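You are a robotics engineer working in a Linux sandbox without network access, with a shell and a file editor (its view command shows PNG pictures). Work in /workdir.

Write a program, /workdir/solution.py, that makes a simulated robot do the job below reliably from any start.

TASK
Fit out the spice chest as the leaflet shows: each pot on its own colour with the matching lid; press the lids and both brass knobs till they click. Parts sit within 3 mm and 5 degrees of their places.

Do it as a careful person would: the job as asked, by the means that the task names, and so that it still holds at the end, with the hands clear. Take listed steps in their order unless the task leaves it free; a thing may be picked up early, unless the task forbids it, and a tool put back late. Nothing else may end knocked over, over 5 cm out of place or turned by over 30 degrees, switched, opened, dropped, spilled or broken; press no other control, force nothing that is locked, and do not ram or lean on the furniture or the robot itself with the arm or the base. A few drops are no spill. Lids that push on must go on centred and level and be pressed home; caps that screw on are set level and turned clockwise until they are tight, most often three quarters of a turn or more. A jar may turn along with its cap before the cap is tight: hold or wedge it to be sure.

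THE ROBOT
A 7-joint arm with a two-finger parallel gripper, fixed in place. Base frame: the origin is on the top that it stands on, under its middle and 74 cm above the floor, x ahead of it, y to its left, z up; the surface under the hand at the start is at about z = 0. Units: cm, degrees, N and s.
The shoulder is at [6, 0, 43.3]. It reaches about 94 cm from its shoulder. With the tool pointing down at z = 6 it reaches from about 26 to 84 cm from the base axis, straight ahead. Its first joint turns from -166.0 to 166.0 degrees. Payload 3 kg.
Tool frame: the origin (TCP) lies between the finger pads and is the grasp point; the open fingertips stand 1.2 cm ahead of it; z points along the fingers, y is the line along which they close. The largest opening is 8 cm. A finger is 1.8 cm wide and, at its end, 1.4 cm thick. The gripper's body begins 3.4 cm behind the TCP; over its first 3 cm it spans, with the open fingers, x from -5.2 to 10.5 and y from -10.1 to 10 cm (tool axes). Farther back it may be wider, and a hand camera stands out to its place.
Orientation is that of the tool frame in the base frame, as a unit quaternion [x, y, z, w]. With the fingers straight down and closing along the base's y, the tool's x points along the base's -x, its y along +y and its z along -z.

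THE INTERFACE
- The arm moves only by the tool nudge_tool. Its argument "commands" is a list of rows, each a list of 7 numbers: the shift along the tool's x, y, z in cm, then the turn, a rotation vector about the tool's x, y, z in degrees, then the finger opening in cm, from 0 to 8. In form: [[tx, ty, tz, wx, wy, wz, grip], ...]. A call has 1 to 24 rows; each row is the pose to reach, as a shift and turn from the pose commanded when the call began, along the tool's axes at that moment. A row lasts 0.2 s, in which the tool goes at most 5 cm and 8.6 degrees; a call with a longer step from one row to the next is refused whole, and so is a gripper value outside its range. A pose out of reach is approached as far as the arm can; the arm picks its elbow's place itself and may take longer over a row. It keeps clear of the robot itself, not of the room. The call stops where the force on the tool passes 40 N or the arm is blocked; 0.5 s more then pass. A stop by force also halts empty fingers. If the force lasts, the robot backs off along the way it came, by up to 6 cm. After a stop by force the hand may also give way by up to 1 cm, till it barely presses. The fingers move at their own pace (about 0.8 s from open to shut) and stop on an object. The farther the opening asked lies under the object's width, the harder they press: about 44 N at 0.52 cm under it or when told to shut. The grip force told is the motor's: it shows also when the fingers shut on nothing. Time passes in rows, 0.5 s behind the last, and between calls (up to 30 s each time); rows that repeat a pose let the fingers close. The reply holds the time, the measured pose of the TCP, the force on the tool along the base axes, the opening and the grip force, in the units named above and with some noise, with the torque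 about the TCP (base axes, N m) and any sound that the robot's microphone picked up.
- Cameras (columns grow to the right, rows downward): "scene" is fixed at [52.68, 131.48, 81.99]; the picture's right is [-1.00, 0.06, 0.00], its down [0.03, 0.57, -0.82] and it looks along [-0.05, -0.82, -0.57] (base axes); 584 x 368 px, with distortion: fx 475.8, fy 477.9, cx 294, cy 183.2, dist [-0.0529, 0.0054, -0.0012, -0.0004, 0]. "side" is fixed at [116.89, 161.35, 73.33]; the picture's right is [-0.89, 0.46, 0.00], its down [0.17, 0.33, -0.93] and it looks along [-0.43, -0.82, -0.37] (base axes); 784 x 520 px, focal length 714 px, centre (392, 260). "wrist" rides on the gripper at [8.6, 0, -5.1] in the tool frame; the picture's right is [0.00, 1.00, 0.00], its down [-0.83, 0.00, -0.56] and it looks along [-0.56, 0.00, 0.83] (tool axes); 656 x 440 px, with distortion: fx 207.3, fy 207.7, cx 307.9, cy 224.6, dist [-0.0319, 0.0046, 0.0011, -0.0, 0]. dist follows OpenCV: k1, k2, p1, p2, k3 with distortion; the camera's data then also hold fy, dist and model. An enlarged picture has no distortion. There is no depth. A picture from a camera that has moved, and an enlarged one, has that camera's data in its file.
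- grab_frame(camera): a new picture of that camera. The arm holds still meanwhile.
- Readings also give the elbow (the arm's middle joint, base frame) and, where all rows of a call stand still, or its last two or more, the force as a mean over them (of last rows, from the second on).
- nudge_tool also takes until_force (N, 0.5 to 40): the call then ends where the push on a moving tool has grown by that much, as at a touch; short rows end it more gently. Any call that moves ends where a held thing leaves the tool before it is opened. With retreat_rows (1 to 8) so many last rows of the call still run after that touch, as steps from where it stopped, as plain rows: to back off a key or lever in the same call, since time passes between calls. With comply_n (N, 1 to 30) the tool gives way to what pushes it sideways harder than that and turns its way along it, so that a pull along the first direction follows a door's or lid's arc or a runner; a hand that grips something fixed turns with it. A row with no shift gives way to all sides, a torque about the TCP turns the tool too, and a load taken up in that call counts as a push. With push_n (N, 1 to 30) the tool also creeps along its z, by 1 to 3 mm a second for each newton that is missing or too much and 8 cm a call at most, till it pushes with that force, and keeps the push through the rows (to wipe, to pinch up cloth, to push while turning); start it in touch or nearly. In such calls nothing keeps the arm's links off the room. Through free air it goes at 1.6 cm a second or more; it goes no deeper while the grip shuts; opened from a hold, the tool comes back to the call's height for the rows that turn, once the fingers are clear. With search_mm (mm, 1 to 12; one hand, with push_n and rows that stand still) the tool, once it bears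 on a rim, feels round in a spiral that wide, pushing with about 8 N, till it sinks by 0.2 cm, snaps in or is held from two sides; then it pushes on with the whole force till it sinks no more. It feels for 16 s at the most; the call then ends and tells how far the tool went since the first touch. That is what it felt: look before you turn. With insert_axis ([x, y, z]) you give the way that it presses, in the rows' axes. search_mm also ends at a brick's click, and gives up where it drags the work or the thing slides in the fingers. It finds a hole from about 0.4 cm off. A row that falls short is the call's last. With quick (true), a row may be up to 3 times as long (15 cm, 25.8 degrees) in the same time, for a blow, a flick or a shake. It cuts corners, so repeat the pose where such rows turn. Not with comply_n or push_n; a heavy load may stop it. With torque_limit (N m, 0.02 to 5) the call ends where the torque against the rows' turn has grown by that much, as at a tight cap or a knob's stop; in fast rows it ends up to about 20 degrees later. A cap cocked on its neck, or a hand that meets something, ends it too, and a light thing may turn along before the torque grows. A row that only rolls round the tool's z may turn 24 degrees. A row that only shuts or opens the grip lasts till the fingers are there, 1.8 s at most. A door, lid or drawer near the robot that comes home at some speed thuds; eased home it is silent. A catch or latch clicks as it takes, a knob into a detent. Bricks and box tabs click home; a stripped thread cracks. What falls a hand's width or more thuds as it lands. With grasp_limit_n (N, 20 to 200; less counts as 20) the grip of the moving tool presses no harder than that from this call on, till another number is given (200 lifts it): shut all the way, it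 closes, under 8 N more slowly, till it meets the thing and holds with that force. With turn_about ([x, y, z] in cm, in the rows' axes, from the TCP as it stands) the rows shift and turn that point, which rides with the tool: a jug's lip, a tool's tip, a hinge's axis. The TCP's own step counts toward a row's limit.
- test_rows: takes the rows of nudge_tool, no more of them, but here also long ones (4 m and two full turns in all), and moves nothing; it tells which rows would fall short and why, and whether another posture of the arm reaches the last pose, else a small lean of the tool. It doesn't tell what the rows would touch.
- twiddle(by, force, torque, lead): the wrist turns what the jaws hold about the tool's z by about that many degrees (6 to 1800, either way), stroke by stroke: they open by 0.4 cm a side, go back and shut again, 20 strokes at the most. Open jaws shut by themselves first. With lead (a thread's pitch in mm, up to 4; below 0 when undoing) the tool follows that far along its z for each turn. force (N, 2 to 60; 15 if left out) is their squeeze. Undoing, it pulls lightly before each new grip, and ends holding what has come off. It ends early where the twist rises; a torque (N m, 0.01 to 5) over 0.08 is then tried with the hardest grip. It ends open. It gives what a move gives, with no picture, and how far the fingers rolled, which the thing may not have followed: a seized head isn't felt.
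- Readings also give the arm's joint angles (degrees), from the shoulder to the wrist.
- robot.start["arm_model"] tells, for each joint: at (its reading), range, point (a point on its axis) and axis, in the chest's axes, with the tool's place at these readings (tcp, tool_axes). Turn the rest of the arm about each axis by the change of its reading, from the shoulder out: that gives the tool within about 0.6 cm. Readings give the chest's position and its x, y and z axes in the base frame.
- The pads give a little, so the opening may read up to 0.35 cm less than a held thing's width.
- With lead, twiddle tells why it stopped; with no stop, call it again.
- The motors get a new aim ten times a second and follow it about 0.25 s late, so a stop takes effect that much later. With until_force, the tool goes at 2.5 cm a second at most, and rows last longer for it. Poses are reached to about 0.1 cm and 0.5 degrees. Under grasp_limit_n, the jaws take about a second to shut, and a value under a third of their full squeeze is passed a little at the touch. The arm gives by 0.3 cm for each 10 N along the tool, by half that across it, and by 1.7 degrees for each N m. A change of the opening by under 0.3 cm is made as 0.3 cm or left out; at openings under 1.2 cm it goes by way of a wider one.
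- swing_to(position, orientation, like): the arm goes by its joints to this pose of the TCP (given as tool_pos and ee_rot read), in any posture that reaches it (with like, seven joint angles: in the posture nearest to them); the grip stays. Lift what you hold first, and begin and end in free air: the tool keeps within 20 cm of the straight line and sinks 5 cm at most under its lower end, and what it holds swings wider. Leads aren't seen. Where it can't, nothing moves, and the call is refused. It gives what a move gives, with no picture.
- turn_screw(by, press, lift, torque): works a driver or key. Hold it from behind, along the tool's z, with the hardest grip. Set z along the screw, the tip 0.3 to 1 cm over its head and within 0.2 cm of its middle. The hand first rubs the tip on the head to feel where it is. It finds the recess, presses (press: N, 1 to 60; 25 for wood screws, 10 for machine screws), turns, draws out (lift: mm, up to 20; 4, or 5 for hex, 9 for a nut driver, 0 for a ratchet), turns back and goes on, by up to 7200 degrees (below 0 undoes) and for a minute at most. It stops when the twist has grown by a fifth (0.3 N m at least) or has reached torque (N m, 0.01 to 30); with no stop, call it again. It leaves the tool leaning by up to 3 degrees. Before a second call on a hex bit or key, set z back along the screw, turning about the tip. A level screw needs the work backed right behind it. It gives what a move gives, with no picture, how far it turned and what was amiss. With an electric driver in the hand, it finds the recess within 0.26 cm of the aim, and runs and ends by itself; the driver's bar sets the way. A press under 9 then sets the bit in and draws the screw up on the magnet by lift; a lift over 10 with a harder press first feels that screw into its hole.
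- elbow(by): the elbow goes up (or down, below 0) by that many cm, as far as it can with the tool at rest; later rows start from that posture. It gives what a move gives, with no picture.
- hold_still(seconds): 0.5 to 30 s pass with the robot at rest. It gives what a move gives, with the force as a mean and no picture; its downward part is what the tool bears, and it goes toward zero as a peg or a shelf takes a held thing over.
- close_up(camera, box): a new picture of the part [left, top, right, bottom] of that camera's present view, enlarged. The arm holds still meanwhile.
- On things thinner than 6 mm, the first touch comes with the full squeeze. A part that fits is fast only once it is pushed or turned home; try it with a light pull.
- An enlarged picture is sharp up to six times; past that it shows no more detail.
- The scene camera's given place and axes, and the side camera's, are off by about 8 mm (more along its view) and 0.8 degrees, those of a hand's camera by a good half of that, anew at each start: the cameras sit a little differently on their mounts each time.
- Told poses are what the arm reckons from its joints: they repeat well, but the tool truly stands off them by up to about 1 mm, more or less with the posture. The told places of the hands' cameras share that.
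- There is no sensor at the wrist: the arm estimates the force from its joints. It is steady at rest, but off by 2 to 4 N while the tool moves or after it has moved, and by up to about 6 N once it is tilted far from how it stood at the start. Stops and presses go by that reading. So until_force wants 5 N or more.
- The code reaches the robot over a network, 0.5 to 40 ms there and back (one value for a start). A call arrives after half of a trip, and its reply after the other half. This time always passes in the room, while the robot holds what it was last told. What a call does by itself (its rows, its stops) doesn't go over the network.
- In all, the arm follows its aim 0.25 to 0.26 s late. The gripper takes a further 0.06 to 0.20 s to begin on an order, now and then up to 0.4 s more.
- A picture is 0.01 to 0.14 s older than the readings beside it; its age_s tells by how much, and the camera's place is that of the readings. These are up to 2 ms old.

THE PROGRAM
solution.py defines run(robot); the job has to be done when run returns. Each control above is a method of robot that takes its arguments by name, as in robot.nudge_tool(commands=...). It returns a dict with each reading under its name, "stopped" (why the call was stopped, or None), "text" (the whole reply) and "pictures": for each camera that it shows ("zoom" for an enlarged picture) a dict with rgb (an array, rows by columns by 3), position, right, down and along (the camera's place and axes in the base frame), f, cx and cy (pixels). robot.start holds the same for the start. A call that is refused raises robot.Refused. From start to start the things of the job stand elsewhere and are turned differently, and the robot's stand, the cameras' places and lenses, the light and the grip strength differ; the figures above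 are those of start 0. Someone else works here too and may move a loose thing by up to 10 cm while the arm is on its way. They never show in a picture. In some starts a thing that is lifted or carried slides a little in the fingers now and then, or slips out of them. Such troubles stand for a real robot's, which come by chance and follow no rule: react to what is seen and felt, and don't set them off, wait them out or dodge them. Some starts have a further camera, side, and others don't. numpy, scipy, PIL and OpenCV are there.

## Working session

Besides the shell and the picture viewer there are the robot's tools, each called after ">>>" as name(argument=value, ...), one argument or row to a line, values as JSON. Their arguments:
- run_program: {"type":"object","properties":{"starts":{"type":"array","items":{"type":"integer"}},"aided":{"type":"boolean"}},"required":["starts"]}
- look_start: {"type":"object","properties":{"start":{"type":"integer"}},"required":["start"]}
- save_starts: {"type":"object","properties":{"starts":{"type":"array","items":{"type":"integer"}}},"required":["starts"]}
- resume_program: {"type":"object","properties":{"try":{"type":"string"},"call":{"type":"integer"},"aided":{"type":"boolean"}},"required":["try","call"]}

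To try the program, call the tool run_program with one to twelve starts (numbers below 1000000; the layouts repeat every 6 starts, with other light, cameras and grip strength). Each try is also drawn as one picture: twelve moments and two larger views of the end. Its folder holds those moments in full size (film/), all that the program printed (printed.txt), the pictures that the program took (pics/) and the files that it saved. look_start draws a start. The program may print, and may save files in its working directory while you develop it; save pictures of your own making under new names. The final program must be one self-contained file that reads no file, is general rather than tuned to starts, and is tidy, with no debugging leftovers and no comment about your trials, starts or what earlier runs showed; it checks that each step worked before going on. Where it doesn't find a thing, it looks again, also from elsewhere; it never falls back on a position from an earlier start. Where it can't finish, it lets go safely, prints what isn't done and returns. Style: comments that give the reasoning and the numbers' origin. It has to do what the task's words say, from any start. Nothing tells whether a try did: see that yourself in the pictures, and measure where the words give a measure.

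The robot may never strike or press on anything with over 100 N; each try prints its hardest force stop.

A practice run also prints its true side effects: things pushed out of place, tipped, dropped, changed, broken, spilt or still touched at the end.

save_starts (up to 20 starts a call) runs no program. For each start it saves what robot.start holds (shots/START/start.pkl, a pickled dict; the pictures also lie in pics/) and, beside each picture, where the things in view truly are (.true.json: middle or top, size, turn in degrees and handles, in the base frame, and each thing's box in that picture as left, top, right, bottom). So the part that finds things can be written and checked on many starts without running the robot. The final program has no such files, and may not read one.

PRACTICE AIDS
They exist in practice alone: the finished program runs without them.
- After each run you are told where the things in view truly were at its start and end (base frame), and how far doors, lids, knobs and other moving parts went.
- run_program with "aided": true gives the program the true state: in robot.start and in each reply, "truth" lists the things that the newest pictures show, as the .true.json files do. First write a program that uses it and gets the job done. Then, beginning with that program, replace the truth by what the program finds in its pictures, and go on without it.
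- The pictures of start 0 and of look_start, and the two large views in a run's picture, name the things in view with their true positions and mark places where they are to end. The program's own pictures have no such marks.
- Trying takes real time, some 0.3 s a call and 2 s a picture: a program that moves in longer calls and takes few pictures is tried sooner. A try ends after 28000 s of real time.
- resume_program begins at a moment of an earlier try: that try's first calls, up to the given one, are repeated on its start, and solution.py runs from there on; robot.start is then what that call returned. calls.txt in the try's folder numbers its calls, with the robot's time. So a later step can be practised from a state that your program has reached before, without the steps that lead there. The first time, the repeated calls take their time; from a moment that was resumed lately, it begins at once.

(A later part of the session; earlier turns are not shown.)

```bash
cd /workdir; for s in 14 4 1; do ./sm $s | tail -n +10 | sed -z 's/\nSEATED/ S/g'; ./lg $s | tail -3 | cut -c1-200; done
```

```text
Pl-0.0) M6 M10 M11 M4 L-0.39 left0.16, NOTE click True S brown lid [ 0.02 0.13 0.01 0.07 -0.06 0. ]
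Pl28.0) M8 M7 M7 M4 L-0.37 left0.20, NOTE click True S yellow lid [ 0.01 -0.01 0.11 0.01 0.09 -0. ]
Pl48.0) M3 L-0.39 left0.15, NOTE click True S red lid [ 0.11 -0.02 0.04 0.08 0.05 -0. ]
Pl10.0) M1 L-0.39 left0.15, NOTE click True S black lid [-0.05 0. 0.03 0.05 -0.01 0. ]
Pl42.0) M4 L-0.38 left0.18, NOTE click True S green lid [ 0.08 -0.02 0.06 0.09 -0.13 0. ]
Pl20.0) M4 L-0.42 left0.17, NOTE click True S white lid [ 0.03 -0.02 0.08 0.05 -0.04 -0. ]
Pl-0.0) M7 L-0.31 L-0.39 left0.01, SEATED cover [-0.04 -0.01 -0.04 0.06 0.2 0.18]
Pl10.0) M4 L-0.30 left1.08, <run_path>.Trouble: it won't go down

real 758 cpu 170 views 271
Pl-0.0) M7 M6 M4 L-0.40 left0.13, NOTE click True S brown lid [ 0.07 -0.02 0.01 -0.07 -0.02 -0. ]
Pl28.0) M6 M5 M4 L-0.38 left0.15, NOTE click True S yellow lid [-0.06 0.02 0.05 -0.01 0.21 0. ]
Pl42.0) M5 L-0.32 left0.15, NOTE click True S red lid [-0.02 -0.05 0.03 -0.06 -0.22 0. ]
Pl10.0) M2 L-0.37 left0.14, NOTE click True S black lid [-0.01 -0.01 0.01 -0.15 0.12 -0. ]
Pl35.0) M1 L-0.39 left0.10, NOTE click True S green lid [ 0.12 -0.01 -0.01 0.08 -0.05 -0. ]
Pl20.0) NOTE retry reach white lid (32.68 0.11 0.00 y-0.01 t0.0)
Pl20.0) Pl0.0) M2 L-0.43 left0.11, NOTE click True S white lid [ 0.04 -0.01 -0.03 -0.09 -0.06 0. ]
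Pl0.0) M12 M9 M14 M14 L-0.27 L-0.34 left-0.02, SEATED cover [-0.05 0.01 -0.02 -0.05 0.02 -0.19]
<run_path>.Trouble: there is no room for the hand

real 805 cpu 266 views 251
Pl28.0) M5 L-0.38 left0.13, NOTE click True S brown lid [ 0.1 -0.01 0.03 0.26 0.03 -0. ]
Pl28.0) M1 L-0.35 left0.15, NOTE click True S yellow lid [-0.02 -0. 0.06 0.16 0.2 -0. ]
Pl54.0) M3 L-0.41 left0.18, NOTE click True S red lid [ 0.05 0.01 0.01 0.16 -0.1 -0.01]
Pl20.0) M1 L-0.38 left0.15, NOTE click True S black lid [ 0.04 0.01 0.04 0.12 0.1 -0.01]
Pl35.0) M1 L-0.39 left0.15, NOTE click True S green lid [ 0.07 -0.02 0.05 0.13 -0.09 0. ]
Pl20.0) M4 L-0.42 left0.16, NOTE click True S white lid [ 0.08 -0.02 0.07 0.06 0.2 -0. ]
Pl0.0) M6 L-0.40 L-0.34 left0.02, SEATED cover [-0.03 -0.01 -0.01 0.14 0.07 -0.23]
Pl-10.0) M2 L0.00 M10 M6 M10 M7 L-0.03 M6 M11 M4 M2 L-0.39 left0.16, NOTE click True S first knob [-0.01 -0.03 0.17 -0.05 0.29 0.01]
Pl28.0) M5 M3 L-0.33 left0.21, NOTE click True S second knob [ 0.05 0.07 0.14 -0.23 -0.65 0. ]
   fit v288 locate KNOB (52.86 -20.29 4.67 y0.95 t0.7) s0.74 v1.00 d [ 0.05  0.07  0.14 -0.23 -0.65  0.  ]
SEATED second knob [ 0.05  0.07  0.14 -0.23 -0.65  0.  ]
real 860 cpu 210 views 289
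```

```bash
cd /workdir && wc -l src/*.py dev/wrap.py && cat build.sh && cat src/a_geom.py
```

```text
  305 src/a_geom.py
  284 src/b_vision.py
  177 src/c_arm.py
  182 src/d_scene.py
  314 src/e_job.py
   52 dev/wrap.py
 1314 total
#!/bin/bash
# build.sh [final]
cd /workdir; cat src/*.py > solution.py; [ "$1" = final ] || cat dev/wrap.py $1 >> solution.py; python3 -m py_compile solution.py && wc -l solution.py
"""Fits out the spice chest in the leaflet's order: dividers, pots, lids, cover, brass knobs.

Each thing is known by its shape. The same shape is matched to the edges in the hand camera's
pictures (on the table, in the fingers and in the chest) and keeps the hand clear of it.
Units are cm, degrees and N. A pose is a 4 x 4 matrix in the base frame.
"""
from functools import lru_cache
from typing import NamedTuple

import cv2
import numpy as np
from scipy.optimize import least_squares, linear_sum_assignment
from scipy.spatial.transform import Rotation

# ---------------------------------------------------------------------------------- geometry

UP = np.array([0.0, 0.0, 1.0])
norm = np.linalg.norm


def frame(shift=(0, 0, 0), turn=(0, 0, 0)):
    """The pose with this origin and this rotation vector."""
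    pose = np.eye(4)
    pose[:3, :3] = cv2.Rodrigues(np.radians(np.array(turn, float)))[0]
    pose[:3, 3] = shift
    return pose


def upright(x, y, z=0.0, yaw=0.0):
    return frame((x, y, z), (0, 0, yaw))


def hand_pose(point, yaw, lean=0.0):
    """The tool pointing down, its camera looking towards `yaw`; a lean lifts the camera's side."""
    return frame(point, (0, 0, yaw)) @ frame(turn=(0, 180 + lean, 0))


def raised(pose, by):
    return frame((0, 0, by)) @ pose


def inverse(pose):
    return np.linalg.inv(pose)


def apply(pose, points):
    return np.asarray(points, float) @ pose[:3, :3].T + pose[:3, 3]


def offset(first, second):
    """Shift and rotation vector that lead from the first pose to the second, in the first's axes."""
    step = inverse(first) @ second
    return np.r_[step[:3, 3], Rotation.from_matrix(step[:3, :3]).as_rotvec(degrees=True)]


def wrap(angle, period=360.0):
    return (angle + period / 2) % period - period / 2


def heading(vector):
    return np.degrees(np.arctan2(vector[1], vector[0]))


def toward(angle):
    return np.array([np.cos(np.radians(angle)), np.sin(np.radians(angle)), 0.0])


def yaw_of(pose):
    """Heading of a pose, taken from its y axis, which stays level when the hand leans."""
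    return heading(pose[:3, 1]) - 90


def tilt_of(pose):
    return np.degrees(np.arccos(np.clip(pose[2, 2], -1, 1)))


def apart(first, second):
    """Level distance between two poses."""
    return norm(first[:2, 3] - second[:2, 3])


def spaced(low, high, step):
    return np.linspace(low, high, int(np.ceil((high - low) / step)) + 1)


# ------------------------------------------------------------------------------------ shapes

class Solid:
    """A box or an upright cylinder, given by its extents along the axes of `pose`."""

    def __init__(self, x, y, z, is_round=False, pose=np.eye(4)):
        low, high = np.sort([x, y, z], axis=1).T
        self.half = (high - low) / 2
        self.pose = pose @ frame((low + high) / 2)
        self.back = inverse(self.pose)
        self.is_round = is_round

    def distance(self, points):
        local = apply(self.back, points)
        over = np.abs(local) - self.half
        if self.is_round:
            over = np.c_[norm(local[:, :2], axis=1) - self.half[0], over[:, 2]]
        return norm(np.maximum(over, 0), axis=1) + np.minimum(over.max(axis=1), 0)

    def hides(self, points, eye, grown):
        """Which sight lines pass through the solid, grown by that much on all sides."""
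        start, half = apply(self.back, eye), self.half + grown
        ray = apply(self.back, points) - start + 1e-9
        ends = np.stack([(-half - start) / ray, (half - start) / ray])
        enter, leave = ends.min(axis=0).max(axis=1), ends.max(axis=0).min(axis=1)
        if self.is_round:
            square, along = (ray[:, :2] ** 2).sum(axis=1), ray[:, :2] @ start[:2]
            root = np.sqrt(np.maximum(along ** 2 - square * (start[:2] @ start[:2] - half[0] ** 2), 0))
            enter = np.maximum(enter, (-along - root) / square)
            leave = np.minimum(leave, (-along + root) / square)
        return (enter > 0) & (enter < np.minimum(leave, 1))

    def skin(self, step):
        """Points all over the surface."""
        grid = np.stack(np.meshgrid(*[spaced(-h, h, step) for h in self.half]), -1).reshape(-1, 3)
        grid = grid[np.isclose(np.abs(grid), self.half).any(axis=1)]
        if self.is_round:
            grid[:, :2] /= np.maximum(norm(grid[:, :2], axis=1) / self.half[0], 1)[:, None]
        return apply(self.pose, grid)


def block(half_x, half_y, low, high):
    return Solid((-half_x, half_x), (-half_y, half_y), (low, high))


def cylinder(radius, low, high, x=0.0, y=0.0):
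    return Solid((x - radius, x + radius), (y - radius, y + radius), (low, high), is_round=True)


def line(start, end, step=0.5):
    """An edge, as rows of a point and the edge's direction there."""
    start, span = np.array(start, float), np.subtract(end, start)
    count = max(3, int(norm(span) / step))
    points = start + span * ((np.arange(count) + 1) / (count + 1))[:, None]
    return np.c_[points, np.tile(span / norm(span), (count, 1))]


def chain(corners, z, step=0.5):
    return np.vstack([line((*a, z), (*b, z), step) for a, b in zip(corners, corners[1:])])


def rectangle(left, right, near, far, z, step=0.5):
    return chain([(left, near), (right, near), (right, far), (left, far), (left, near)], z, step)


def ring(radius, z, x=0.0, y=0.0, count=48):
    angle = np.arange(count) * 2 * np.pi / count
    cos, sin = np.cos(angle), np.sin(angle)
    return np.c_[x + radius * cos, y + radius * sin, np.full(count, z), -sin, cos, np.zeros(count)]


def moved(pose, edges):
    return np.c_[apply(pose, edges[:, :3]), edges[:, 3:] @ pose[:3, :3].T]


class Shape:
    """A thing's solids and edges, about the middle of its foot.

    The edges at height `key` are its plainest outline from above. It looks the same after a
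    turn by `period`; 0 stands for a round thing. Where the outline tells little from afar, `patch`
    gives a mix of red, green and blue, points where that is strong and points where it is weak.
    """

    def __init__(self, solids, edges=(), key=0.0, period=0, grain=0.8, patch=None):
        self.solids, self.key, self.period, self.patch = solids, key, period, patch
        self.edges = np.vstack([np.empty((0, 6)), *edges])
        self.skin = np.vstack([solid.skin(grain) for solid in solids])
        self.height = self.skin[:, 2].max()
        self.radius = norm(self.skin[:, :2], axis=1).max()

    def distance(self, pose, points):
        local = apply(inverse(pose), points)
        return np.min([solid.distance(local) for solid in self.solids], axis=0)

    def hides(self, pose, points, eye, grown):
        points, eye = apply(inverse(pose), points), apply(inverse(pose), eye)
        return np.any([solid.hides(points, eye, grown) for solid in self.solids], axis=0)

    def outline(self, pose, eye):
        """The edges that show from `eye`, with the cylinders' sides, in the base frame."""
        edges, local = [self.edges], apply(inverse(pose), eye)
        for solid in self.solids:
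            middle, (radius, _, half) = solid.pose[:3, 3], solid.half
            away = norm((local - middle)[:2])
            # From nearly overhead a cylinder's sides shrink to nothing.
            if solid.is_round and half > 0.4 and away > radius + 0.25 * abs(local[2]):
                for sign in (-1, 1):
                    angle = heading(local - middle) + sign * np.degrees(np.arccos(radius / away))
                    side = middle + radius * toward(angle)
                    edges.append(line(side - half * UP, side + half * UP, half / 4))
        edges = moved(pose, np.vstack(edges))
        return edges[~self.hides(pose, edges[:, :3], eye, -0.02)]


def nearest(shape, pose, other):
    """Of the poses in which the shape looks the same, the one that is turned most like the other."""
    turn = yaw_of(other) - yaw_of(pose)
    return pose @ upright(0, 0, 0, turn - wrap(turn, shape.period) if shape.period else turn)


class Thing:
    """A shape at a pose; the pose is None while it isn't known."""

    def __init__(self, shape, pose=None, name=""):
        self.shape, self.pose, self.name = shape, pose, name

    @property
    def skin(self):
        return apply(self.pose, self.shape.skin)

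    def distance(self, points):
        return self.shape.distance(self.pose, points)


# The kit's sizes were measured in enlarged pictures that were rectified to the parts' faces.
SIDES = (-1, 1)
PITCH = 6.5                                   # from one compartment to the next
SPOTS = [(x * PITCH, y * PITCH / 2) for x in (-1, 0, 1) for y in SIDES]
FLOOR, WALL_TOP, PIN_TOP = 2.0, 4.2, 6.0      # heights in the base
PIN_X = 12.5                                  # the two pins, either side of the base's middle
DIVIDER_HEIGHT, RACK_FLOOR = 3.2, 0.5         # the dividers wait upright in a rack
POT_HEIGHT, PLUG = 5.0, 0.6                   # a lid's plug goes that deep into its pot
TAB = 0.4                                     # thickness of the cover's tabs, on which the knobs sit


def base_shape():
    solids = [block(13.8, 7.35, 0, FLOOR)]
    edges = [rectangle(-10.6, 10.6, -7.35, 7.35, WALL_TOP), rectangle(-9.5, 9.5, -6.25, 6.25, WALL_TOP)]
    edges += [ring(radius, FLOOR + 0.02, x, y, 32) for x, y in SPOTS for radius in (2.0, 2.6)]
    for s in SIDES:
        solids += [Solid((9.5 * s, 10.6 * s), (-7.35, 7.35), (0, WALL_TOP)),
                   Solid((-10.6, 10.6), (6.25 * s, 7.35 * s), (0, WALL_TOP)),
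                   Solid((10.0 * s, 13.8 * s), (-1.3, 1.3), (0, WALL_TOP)),
                   cylinder(0.35, WALL_TOP, PIN_TOP, PIN_X * s)]
        edges += [chain([(10.6 * s, -w), (13.8 * s, -w), (13.8 * s, w), (10.6 * s, w)], z, step)
                  for w, z, step in ((1.3, WALL_TOP, 0.25), (7.35, FLOOR, 0.5))]
    return Shape(solids, edges, WALL_TOP, 180)


def divider_shape(*tops):
    """A board 0.5 thick; `tops` are the stretches of its top between the notches."""
    half, z = tops[-1][1], DIVIDER_HEIGHT
    edges = [line((a, y, z), (b, y, z), 0.25) for a, b in tops for y in (-0.25, 0.25)]
    edges += [line((x, -0.2, z), (x, 0.2, z), 0.06) for top in tops for x in top]
    edges += [line((half * s, y, 0), (half * s, y, z)) for s in SIDES for y in (-0.25, 0.25)]
    edges += [line((half * s, -0.2, 0), (half * s, 0.2, 0), 0.06) for s in SIDES]
    return Shape([block(half, 0.25, 0, z)], edges, z, 180)


def cover_shape():
    solids = [block(1.4, 7.35, 5.0, 5.4), cylinder(1.1, 5.4, 7.7)]
    edges = [rectangle(-10.6, 10.6, -7.35, 7.35, 5.4)]
    for s in SIDES:
        solids += [Solid((1.4 * s, 10.6 * s), (-7.35, 7.35), (0, 5.4)),
                   Solid((10.6 * s, 13.8 * s), (-1.3, 1.3), (0, TAB))]
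        edges += [rectangle(1.4 * s, 10.1 * s, -6.85, 6.85, 5.4), ring(0.5, TAB, PIN_X * s, count=8),
                  chain([(10.6 * s, -1.3), (13.8 * s, -1.3), (13.8 * s, 1.3), (10.6 * s, 1.3)], TAB)]
    return Shape(solids, edges, 5.4, 180)


def leaflet_shape():
    """A sheet of 42 x 31 that leans back by 30 degrees, with its dark "from above" panel."""
    sheet = frame(turn=(60, 0, 0))
    edges = [rectangle(-21, 21, 0, 30.9, 0, 0.7), rectangle(6.3, 19.1, 1.45, 8.5, 0, 0.4)]
    solids = [Solid((-21, 21), (0, 30.9), (-0.5, 0), pose=sheet), Solid((-21, 21), (4, 18), (0, 5))]
    panel, paper = (moved(sheet, rectangle(6.3 - d, 19.1 + d, 1.45 - d, 8.5 + d, 0, 2.5))[:, :3] for d in (-0.8, 0.6))
    return Shape(solids, [moved(sheet, edge) for edge in edges], 0.0, 360, 3, ((0, -0.5, -0.5), panel, paper))


@lru_cache(maxsize=None)
def hand_shape(opening):
    """The hand in the tool frame: body, wrist, the box on its back, the camera, the fingers."""
    solids = [block(2.0, 10.1, -6, -3.4), block(2.4, 10.3, -11.5, -6), cylinder(4.6, -24, -11),
              block(2.6, 9.2, -14.5, -11.5), Solid((-5.25, -2.4), (-1.7, 1.7), (-8.3, -4.4)),
              Solid((-1.3, 1.3), (-1.3, 1.3), (-1.3, 1.3), pose=frame((9.2, 0, -6.7), (0, -34, 0))),
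              Solid((-3, 3), (-0.6, 0.6), (-0.5, 0.5), pose=frame((5.6, 0, -8.4), (0, -21, 0)))]
    for s in SIDES:
        pad = s * opening / 2
        solids += [Solid((-0.9, 0.9), (pad, pad + 1.4 * s), (-0.6, 1.2)),
                   Solid((-1.0, 1.0), (pad + 0.8 * s, pad + 2.0 * s), (-1.5, -0.6)),
                   Solid((-1.1, 1.1), (pad + 1.2 * s, pad + 2.6 * s), (-3.4, -1.5))]
    return Shape(solids)


BASE, COVER, LEAFLET = base_shape(), cover_shape(), leaflet_shape()
LONG = divider_shape((-9.85, -3.55), (-2.95, 2.95), (3.55, 9.85))
SHORT = divider_shape((-6.6, 6.6))
STRETCH = Shape([block(1, 0.25, DIVIDER_HEIGHT - 0.1, DIVIDER_HEIGHT)],        # of a divider's top
                [line((-1, y, DIVIDER_HEIGHT), (1, y, DIVIDER_HEIGHT), 0.06) for y in (-0.25, 0.25)], DIVIDER_HEIGHT)
RACK = Shape([block(3.6, 2.0, 0, 1.8)])       # the part of it that holds one divider
POT = Shape([cylinder(2.4, 0, POT_HEIGHT)],
            [ring(2.29, POT_HEIGHT)] + [ring(2.4, z) for z in (0.25, 1.2, 4.0, POT_HEIGHT)], POT_HEIGHT)
LID = Shape([cylinder(2.2, 0, PLUG), cylinder(2.45, PLUG, 0.9), cylinder(0.8, 0.9, 2.1)],
            [ring(2.45, 0.9, count=72), ring(2.45, PLUG), ring(0.7, 2.1, count=28), ring(0.8, 0.9, count=20)], 0.9)
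KNOB = Shape([cylinder(0.9, 0, 1.7), cylinder(0.7, 1.7, 1.9)],
             [ring(0.9, 0, count=32), ring(0.9, 1.7, count=32), ring(0.7, 1.9, count=32)], 1.7,
             patch=((0.5, 0.5, -1), ring(0.45, 1, count=6)[:, :3], ring(2.2, 1, count=16)[:, :3]))
# The robot's stand: a round foot, the plate that overhangs the table, the arm's foot and a post.
STAND = Shape([cylinder(12.5, 0, 6.5), Solid((-19, 14.5), (-12.8, 21), (6.5, 10)),
               cylinder(10, 10, 43, 6), cylinder(3, 10, 120, -13, 17)], grain=10)
```

```bash
cd /workdir && cat src/e_job.py
```

```text
# --------------------------------------------------------------------------------------- job

class Handling(NamedTuple):
    """How a kind of part is taken and put in."""
    width: float        # between the fingers
    opening: float      # of the fingers round it
    tips: float         # the fingertips' height over the part's foot
    ledges: tuple       # the heights over its seat at which it can catch on something
    slack: float        # how exactly it has to be lined up
    leans: tuple        # the hand's leans that may be used


LEANS = (0, -10, 10, -20, 20, -28, 28, 35, 42, 48, 54)
HANDLING = {
    LONG: Handling(0.5, 2.0, 1.8, (2.2,), 0.04, (0,)),
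    SHORT: Handling(0.5, 2.0, 1.8, (3.2, 2.2, 1.6), 0.04, (0,)),
    POT: Handling(4.8, 6.0, 3.6, (3.2,), 0.07, LEANS),
    LID: Handling(1.6, 3.0, 1.05, (0.6,), 0.05, LEANS),
    COVER: Handling(2.2, 3.8, 5.7, (4.3, 1.8), 0.08, (0, 10, -10)),
    KNOB: Handling(1.8, 3.2, 0.45, (1.4,), 0.04, LEANS),
}
NUDGES = [(0, 0), (2, 0), (-2, 0), (0, 2), (0, -2), (3, 3), (-3, -3), (3, -3), (-3, 3), (6, 0), (-6, 0), (0, 0)]
TOUCH = 9.0             # the force reading is off by up to 6 N
STAND_OFF = 7.0         # from this far back the hand camera has the grasp point in mid picture


class Job:
    def __init__(self, robot):
        self.arm = Arm(robot)
        self.scene = Scene(self.arm)
        self.load = self.hold = None

    # Planning

    def crowding(self, tool, opening, but=None):
        """How hemmed in the hand is; from 1 on it is too near something."""
        skin = hand_shape(round(opening, 1)).skin
        points, margins = apply(tool, skin), np.where(skin[:, 2] > -3.3, 0.15, 0.45)
        gaps = [points[:, 2]] + [thing.distance(points) for thing in self.scene.known(but)
                                 if apart(thing.pose, tool) < thing.shape.radius + 16]
        return sum((margins / np.maximum(gap, 0.01)).max() ** 2 for gap in gaps)

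    def effort(self, tool, opening, thing):
        """The cost of working on a thing with the hand there, and of drawing back from it."""
        back = tool @ frame((0, 0, -STAND_OFF))
        crowding = self.crowding(tool, opening, thing)
        if crowding >= 1 or self.crowding(back, opening, thing) >= 1:
            return np.inf
        return 4 * crowding + max(self.arm.strain(tool), self.arm.strain(back))

    def placings(self, thing, hold, seat):
        """The best turn of a seat for a thing that is held so, with its cost."""
        how = HANDLING[thing.shape]
        seats = [seat @ upright(0, 0, 0, turn) for turn in range(0, 360, thing.shape.period or 15)]
        costs = [self.effort(seat @ inverse(hold), how.opening, thing) for seat in seats]
        return min(costs), seats[np.argmin(costs)]

    def grasps(self, thing, lean):
        """The ways of taking a thing with that lean: the tool's pose on it, the hold, the extra cost."""
        how, camera = HANDLING[thing.shape], self.scene.camera
        sin, cos = np.sin(np.radians(lean)), np.cos(np.radians(lean))
        # The pads' middle (0.3 past the TCP) lies on the part's axis, their lowest corner at `tips`.
        tool, rolls = hand_pose((0.3 * sin, 0, how.tips + 1.2 * cos + 0.9 * abs(sin)), 0, lean), (0,)
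        if thing.shape in (LONG, SHORT):
            # With its end just past the camera, a divider shows exactly where that end is. Next
            # to the leaflet the hand rolls away, and the divider leans over in its rack.
            tool[0, 3] = (camera.mount @ camera.error)[0, 3] + 0.5 - thing.shape.radius
            rolls = (0, -4, 4, -7, 7, -10, 10)
        turned = [upright(0, 0, 0, turn) @ tool for turn in range(0, 360, thing.shape.period or 15)]
        return [(frame(turn=(roll, 0, 0)) @ tool, inverse(tool), abs(roll) / 4) for tool in turned for roll in rolls]

    def options(self, thing, seat, refused=()):
        """Rows of cost, grasp and hold that serve both to take a thing and to put it in, the best first."""
        how, options = HANDLING[thing.shape], []
        for lean in how.leans:
            lean_cost = max(lean / 12, -lean / 5)          # leaning back, the camera sees things too flatly
            if any(option[0] < lean_cost + 0.5 for option in options):
                continue
            cost, grasp, hold = min(((extra + self.effort(thing.pose @ grasp, how.opening, thing), grasp, hold)
                                     for grasp, hold, extra in self.grasps(thing, lean)), key=lambda option: option[0])
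            if np.isfinite(cost) and all(norm(offset(thing.pose @ grasp, tool)) > 2 for tool in refused):
                options.append((lean_cost + cost + self.placings(thing, hold, seat)[0], grasp, hold))
        return sorted((option for option in options if np.isfinite(option[0])), key=lambda option: option[0])

    def plan(self, thing, seat, refused=()):
        options = self.options(thing, seat, refused)
        if not options:
            raise Trouble("there is no room for the hand")
        log('PLAN', thing.name, P(thing.pose), np.array([o[0] for o in options]), P(thing.pose @ options[0][1]))
        return options[0][1:]

    # Moving

    def travel(self, goal):
        """Swings the hand to a pose by the lowest way that passes well clear of everything."""
        arm, things = self.arm, self.scene.known(self.load)
        skin = arm.hand.shape.skin[::3]
        if self.load:
            skin = np.vstack([skin, apply(self.hold, self.load.shape.skin[::2])])

        def gaps(joints):
            points = apply(arm.forward(joints)[0], skin)
            lowest = points[:, 2].min()
            return np.array([lowest] + [thing.distance(points).min() if thing.pose[2, 3] + thing.shape.height + 3 > lowest
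                                        else 3 for thing in things])

        def over(pose, level):
            """A posture above a pose; near the stand it lies farther out, where the arm is folded less tightly."""
            pose = raised(pose, max(0, level - pose[2, 3]))
            postures = (arm.posture(frame(out * toward(heading(pose[:3, 3] - arm.shoulder))) @ pose) for out in range(0, 20, 3))
            return next((joints for joints in postures if joints is not None and joints[3] < 158), None)

        last = arm.posture(goal)
        if last is None:
            raise Trouble("it is out of reach")
        # Where the way begins or ends close to something, it only must not come much closer.
        margins = np.minimum(2.0, 0.7 * np.minimum(gaps(arm.joints), gaps(last)) - 0.1)
        for level in (0, *range(10, 40, 3)):
            way = [arm.joints, *(over(pose, level) for pose in (arm.pose, goal) if pose[2, 3] < level), last]
            if all(joints is not None for joints in way) and all(
                    (gaps(joints) > margins).all() for leg in zip(way, way[1:]) for joints in np.linspace(*leg, 25)):
                log('   way', level)
                if all(arm.swing(arm.forward(joints)[0], joints) for joints in way[1:-1]) and arm.swing(goal, last):
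                    return
                break
        raise Trouble("there is no clear way")

    def draw_back(self):
        self.arm.move(self.arm.aim @ frame((0, 0, -STAND_OFF)))

    def reach_for(self, thing, seat):
        """Brings the open fingers round a thing, and returns how it will sit in them."""
        arm, scene = self.arm, self.scene
        refused = []
        for _ in range(6):
            scene.survey(thing)
            grasp, hold = self.plan(thing, seat, refused)
            planned = thing.pose
            arm.set_grip(HANDLING[thing.shape].opening)
            self.travel(planned @ grasp @ frame((0, 0, -STAND_OFF)))
            # Someone may have moved it, or its neighbours, since it was last seen.
            if scene.review(scene.camera.look()):
                continue
            if not scene.locate(thing):
                thing.pose = None
            elif apart(planned, thing.pose) > 0.6:
                continue
            elif not arm.can_reach(thing.pose @ grasp):
                refused.append(planned @ grasp)
            elif arm.move(thing.pose @ grasp @ frame((0, 0, -3.5)), thing.pose @ grasp, pace=0.5, until_force=12) \
                    and scene.locate(thing, NEARLY_STANDING):
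                return hold
            else:
                self.draw_back()
            log('NOTE retry reach', thing.name, P(thing.pose))
        raise Trouble("the fingers can't get round it")

    def take(self, thing, seat):
        arm = self.arm
        self.hold = self.first_hold = self.reach_for(thing, seat)
        self.load, self.origin = thing, thing.pose
        arm.set_grip(0)
        self.see_hold()
        # Low things may stand under the stand's plate, so they leave the way the hand came.
        lifted = raised(arm.aim, 0.4 if thing.shape in (LID, KNOB) else STAND_OFF)
        arm.move(lifted, lifted @ frame((0, 0, -STAND_OFF * (thing.shape in (LID, KNOB)))), pace=1.5)
        self.scene.vacate(thing.shape, self.origin)
        self.see_hold()

    def see_hold(self):
        """Looks how the load sits in the fingers."""
        thing, tool, camera = self.load, self.arm.pose, self.scene.camera
        if self.arm.opening < HANDLING[thing.shape].width / 2:
            raise Trouble("it slipped out of the fingers")
        thing.pose = tool @ self.first_hold
        if thing.shape in (LONG, SHORT):
            pose, slid = fit_held_divider(camera.look, thing.shape, thing.pose, camera.eye), True
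        else:
            pose, slid = fit_held(camera.look(thing), thing.shape, thing.pose)
        thing.pose, self.hold = pose, inverse(tool) @ pose
        log('HOLD', offset(np.eye(4), self.hold @ inverse(self.first_hold)), P(pose))
        if slid:
            self.first_hold = self.hold

    def line_up(self, seat, height):
        """Brings the load, as it is seen in the fingers, upright to that height over its seat."""
        thing = self.load
        seat = nearest(thing.shape, seat, thing.pose)
        for _ in range(4):
            self.arm.settle(raised(seat, height) @ inverse(self.hold))
            self.see_hold()
            foot = thing.shape.skin[thing.shape.skin[:, 2] < 0.1]
            miss = norm((apply(seat, foot) - apply(thing.pose, foot))[:, :2], axis=1).max()
            log('MISS %.3f' % miss, offset(thing.pose, seat))
            if miss < HANDLING[thing.shape].slack and tilt_of(thing.pose) < 1.5:
                break

    def height_over(self, seat):
        """How far the load's highest-standing part still is from its seat."""
        return (self.load.skin[:, 2] - self.load.shape.skin[:, 2]).max() - seat[2, 3]

    def lower(self, seat, height):
        """Feels its way down till the load is at that height over the seat, or touches."""
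        arm = self.arm
        drop = self.load.pose[2, 3] - seat[2, 3] - height
        goal = raised(arm.aim, -drop)
        # A stop takes 0.3 s and a touch grows by 10 N a millimetre, so the last stretch goes slowly.
        if drop < 0.9 or arm.move(raised(goal, 0.7), pace=0.2, until_force=TOUCH):
            arm.move(goal, pace=0.07, until_force=TOUCH)
        self.see_hold()

    def sink(self, seat, ledges):
        """Lowers the load past each ledge. Where it catches, it is lifted and offered again a little aside."""
        slack = HANDLING[self.load.shape].slack
        self.line_up(seat, max(ledges, default=0) + 0.35)
        for ledge in ledges:
            for x, y in NUDGES:
                self.lower(seat, ledge - 0.4)
                log('LEDGE', ledge, '%.2f' % (self.height_over(seat) - ledge))
                if self.height_over(seat) < ledge - 0.15:
                    break
                self.arm.move(raised(self.arm.aim, 0.7))
                self.line_up(seat @ upright(x * slack, y * slack), ledge + 0.25)
            else:
                raise Trouble("it won't go in")
        self.lower(seat, -0.2)
        log('LEFT %.2f' % self.height_over(seat))
        if self.height_over(seat) > 0.5:
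            raise Trouble("it won't go down")

    def press(self):
        """Pushes straight down, harder each time, till it clicks. A push fit takes up to 25 N."""
        for force in (16, 28, 36):
            if not self.arm.clicked:
                # The arm gives by 0.3 cm for each 10 N, and eases off by itself after a stop.
                self.arm.move(raised(self.arm.aim, -0.5 - 0.03 * force), pace=0.07, until_force=force)

    def let_go(self):
        arm = self.arm
        if arm.force[2] > TOUCH:               # else the hand would spring down as the fingers open
            arm.move(raised(arm.aim, arm.force[2] / 150), pace=0.05)
        arm.set_grip(HANDLING[self.load.shape].opening)
        self.load = None
        self.draw_back()

    def put(self, anchor, place):
        """Puts the load at its place on the anchor."""
        thing, how = self.load, HANDLING[self.load.shape]
        over = raised(self.placings(thing, self.hold, anchor.pose @ place)[1], how.ledges[0]) @ inverse(self.hold)
        self.travel(over @ frame((0, 0, -STAND_OFF)))
        self.see_hold()
        if not self.scene.locate(anchor, NEARLY_LEVEL):
            raise Trouble(f"the {anchor.name} isn't where it was")
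        self.arm.move(raised(over, self.arm.aim[2, 3] - over[2, 3]))
        self.arm.clicked = False
        self.sink(anchor.pose @ place, how.ledges)
        if thing.shape in (LID, KNOB):
            self.press()
            log('NOTE click', self.arm.clicked)
        self.let_go()
        thing.pose = anchor.pose @ place
        self.scene.locate(thing, FREE)
        log('SEATED', thing.name, offset(anchor.pose @ place, thing.pose))
        thing.pose = upright(*thing.pose[:2, 3], (anchor.pose @ place)[2, 3], yaw_of(thing.pose))
        self.scene.fitted.append(thing)

    def set_down(self, spot):
        """Stands the load on a free spot."""
        cost, spot = self.placings(self.load, self.hold, spot)
        if not np.isfinite(cost):
            raise Trouble("there is nowhere to stand it")
        thing = self.load
        self.travel(raised(spot, 3) @ inverse(self.hold))
        self.see_hold()
        self.sink(spot, ())
        self.let_go()
        thing.pose = spot

    def bring_out(self, thing, seat):
        """Where no grasp suits both its place and its seat, moves a thing to where a lid has stood."""
        if self.options(thing, seat):
            return
        for spot in sorted(self.scene.free_spots, key=lambda spot: abs(norm(spot[:3, 3] - self.arm.shoulder) - 34)):
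            standing, thing.pose = thing.pose, spot
            suits = self.scene.is_free(thing) and self.options(thing, seat)
            thing.pose = standing
            if suits and self.options(thing, spot):
                self.take(thing, spot)
                self.set_down(spot)
                return

    def steps(self):
        scene = self.scene
        steps = [(scene.dividers[0], scene.base, upright(0, 0, FLOOR))]
        steps += [(thing, scene.base, upright(s * PITCH / 2, 0, FLOOR, 90)) for thing, s in zip(scene.dividers[1:], SIDES)]
        steps += [(scene.pots[colour], scene.base, upright(*scene.spots[colour], FLOOR)) for colour in COLOURS]
        steps += [(scene.lids[colour], scene.pots[colour], upright(0, 0, POT_HEIGHT - PLUG)) for colour in COLOURS]
        steps += [(scene.cover, scene.base, upright(0, 0, WALL_TOP))]
        return steps + [(thing, scene.cover, upright(s * PIN_X, 0, TAB)) for thing, s in zip(scene.knobs, SIDES)]


def run(robot):
    job = Job(robot)
    scene = job.scene
    scene.calibrate()
    log('CAL', offset(np.eye(4), scene.camera.error), scene.spots)
    scene.survey(*scene.things)
    for t in scene.things: log('THING', t.name, P(t.pose))
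    for thing, anchor, place in job.steps():
        job.bring_out(thing, anchor.pose @ place)
        job.take(thing, anchor.pose @ place)
        job.put(anchor, place)
```

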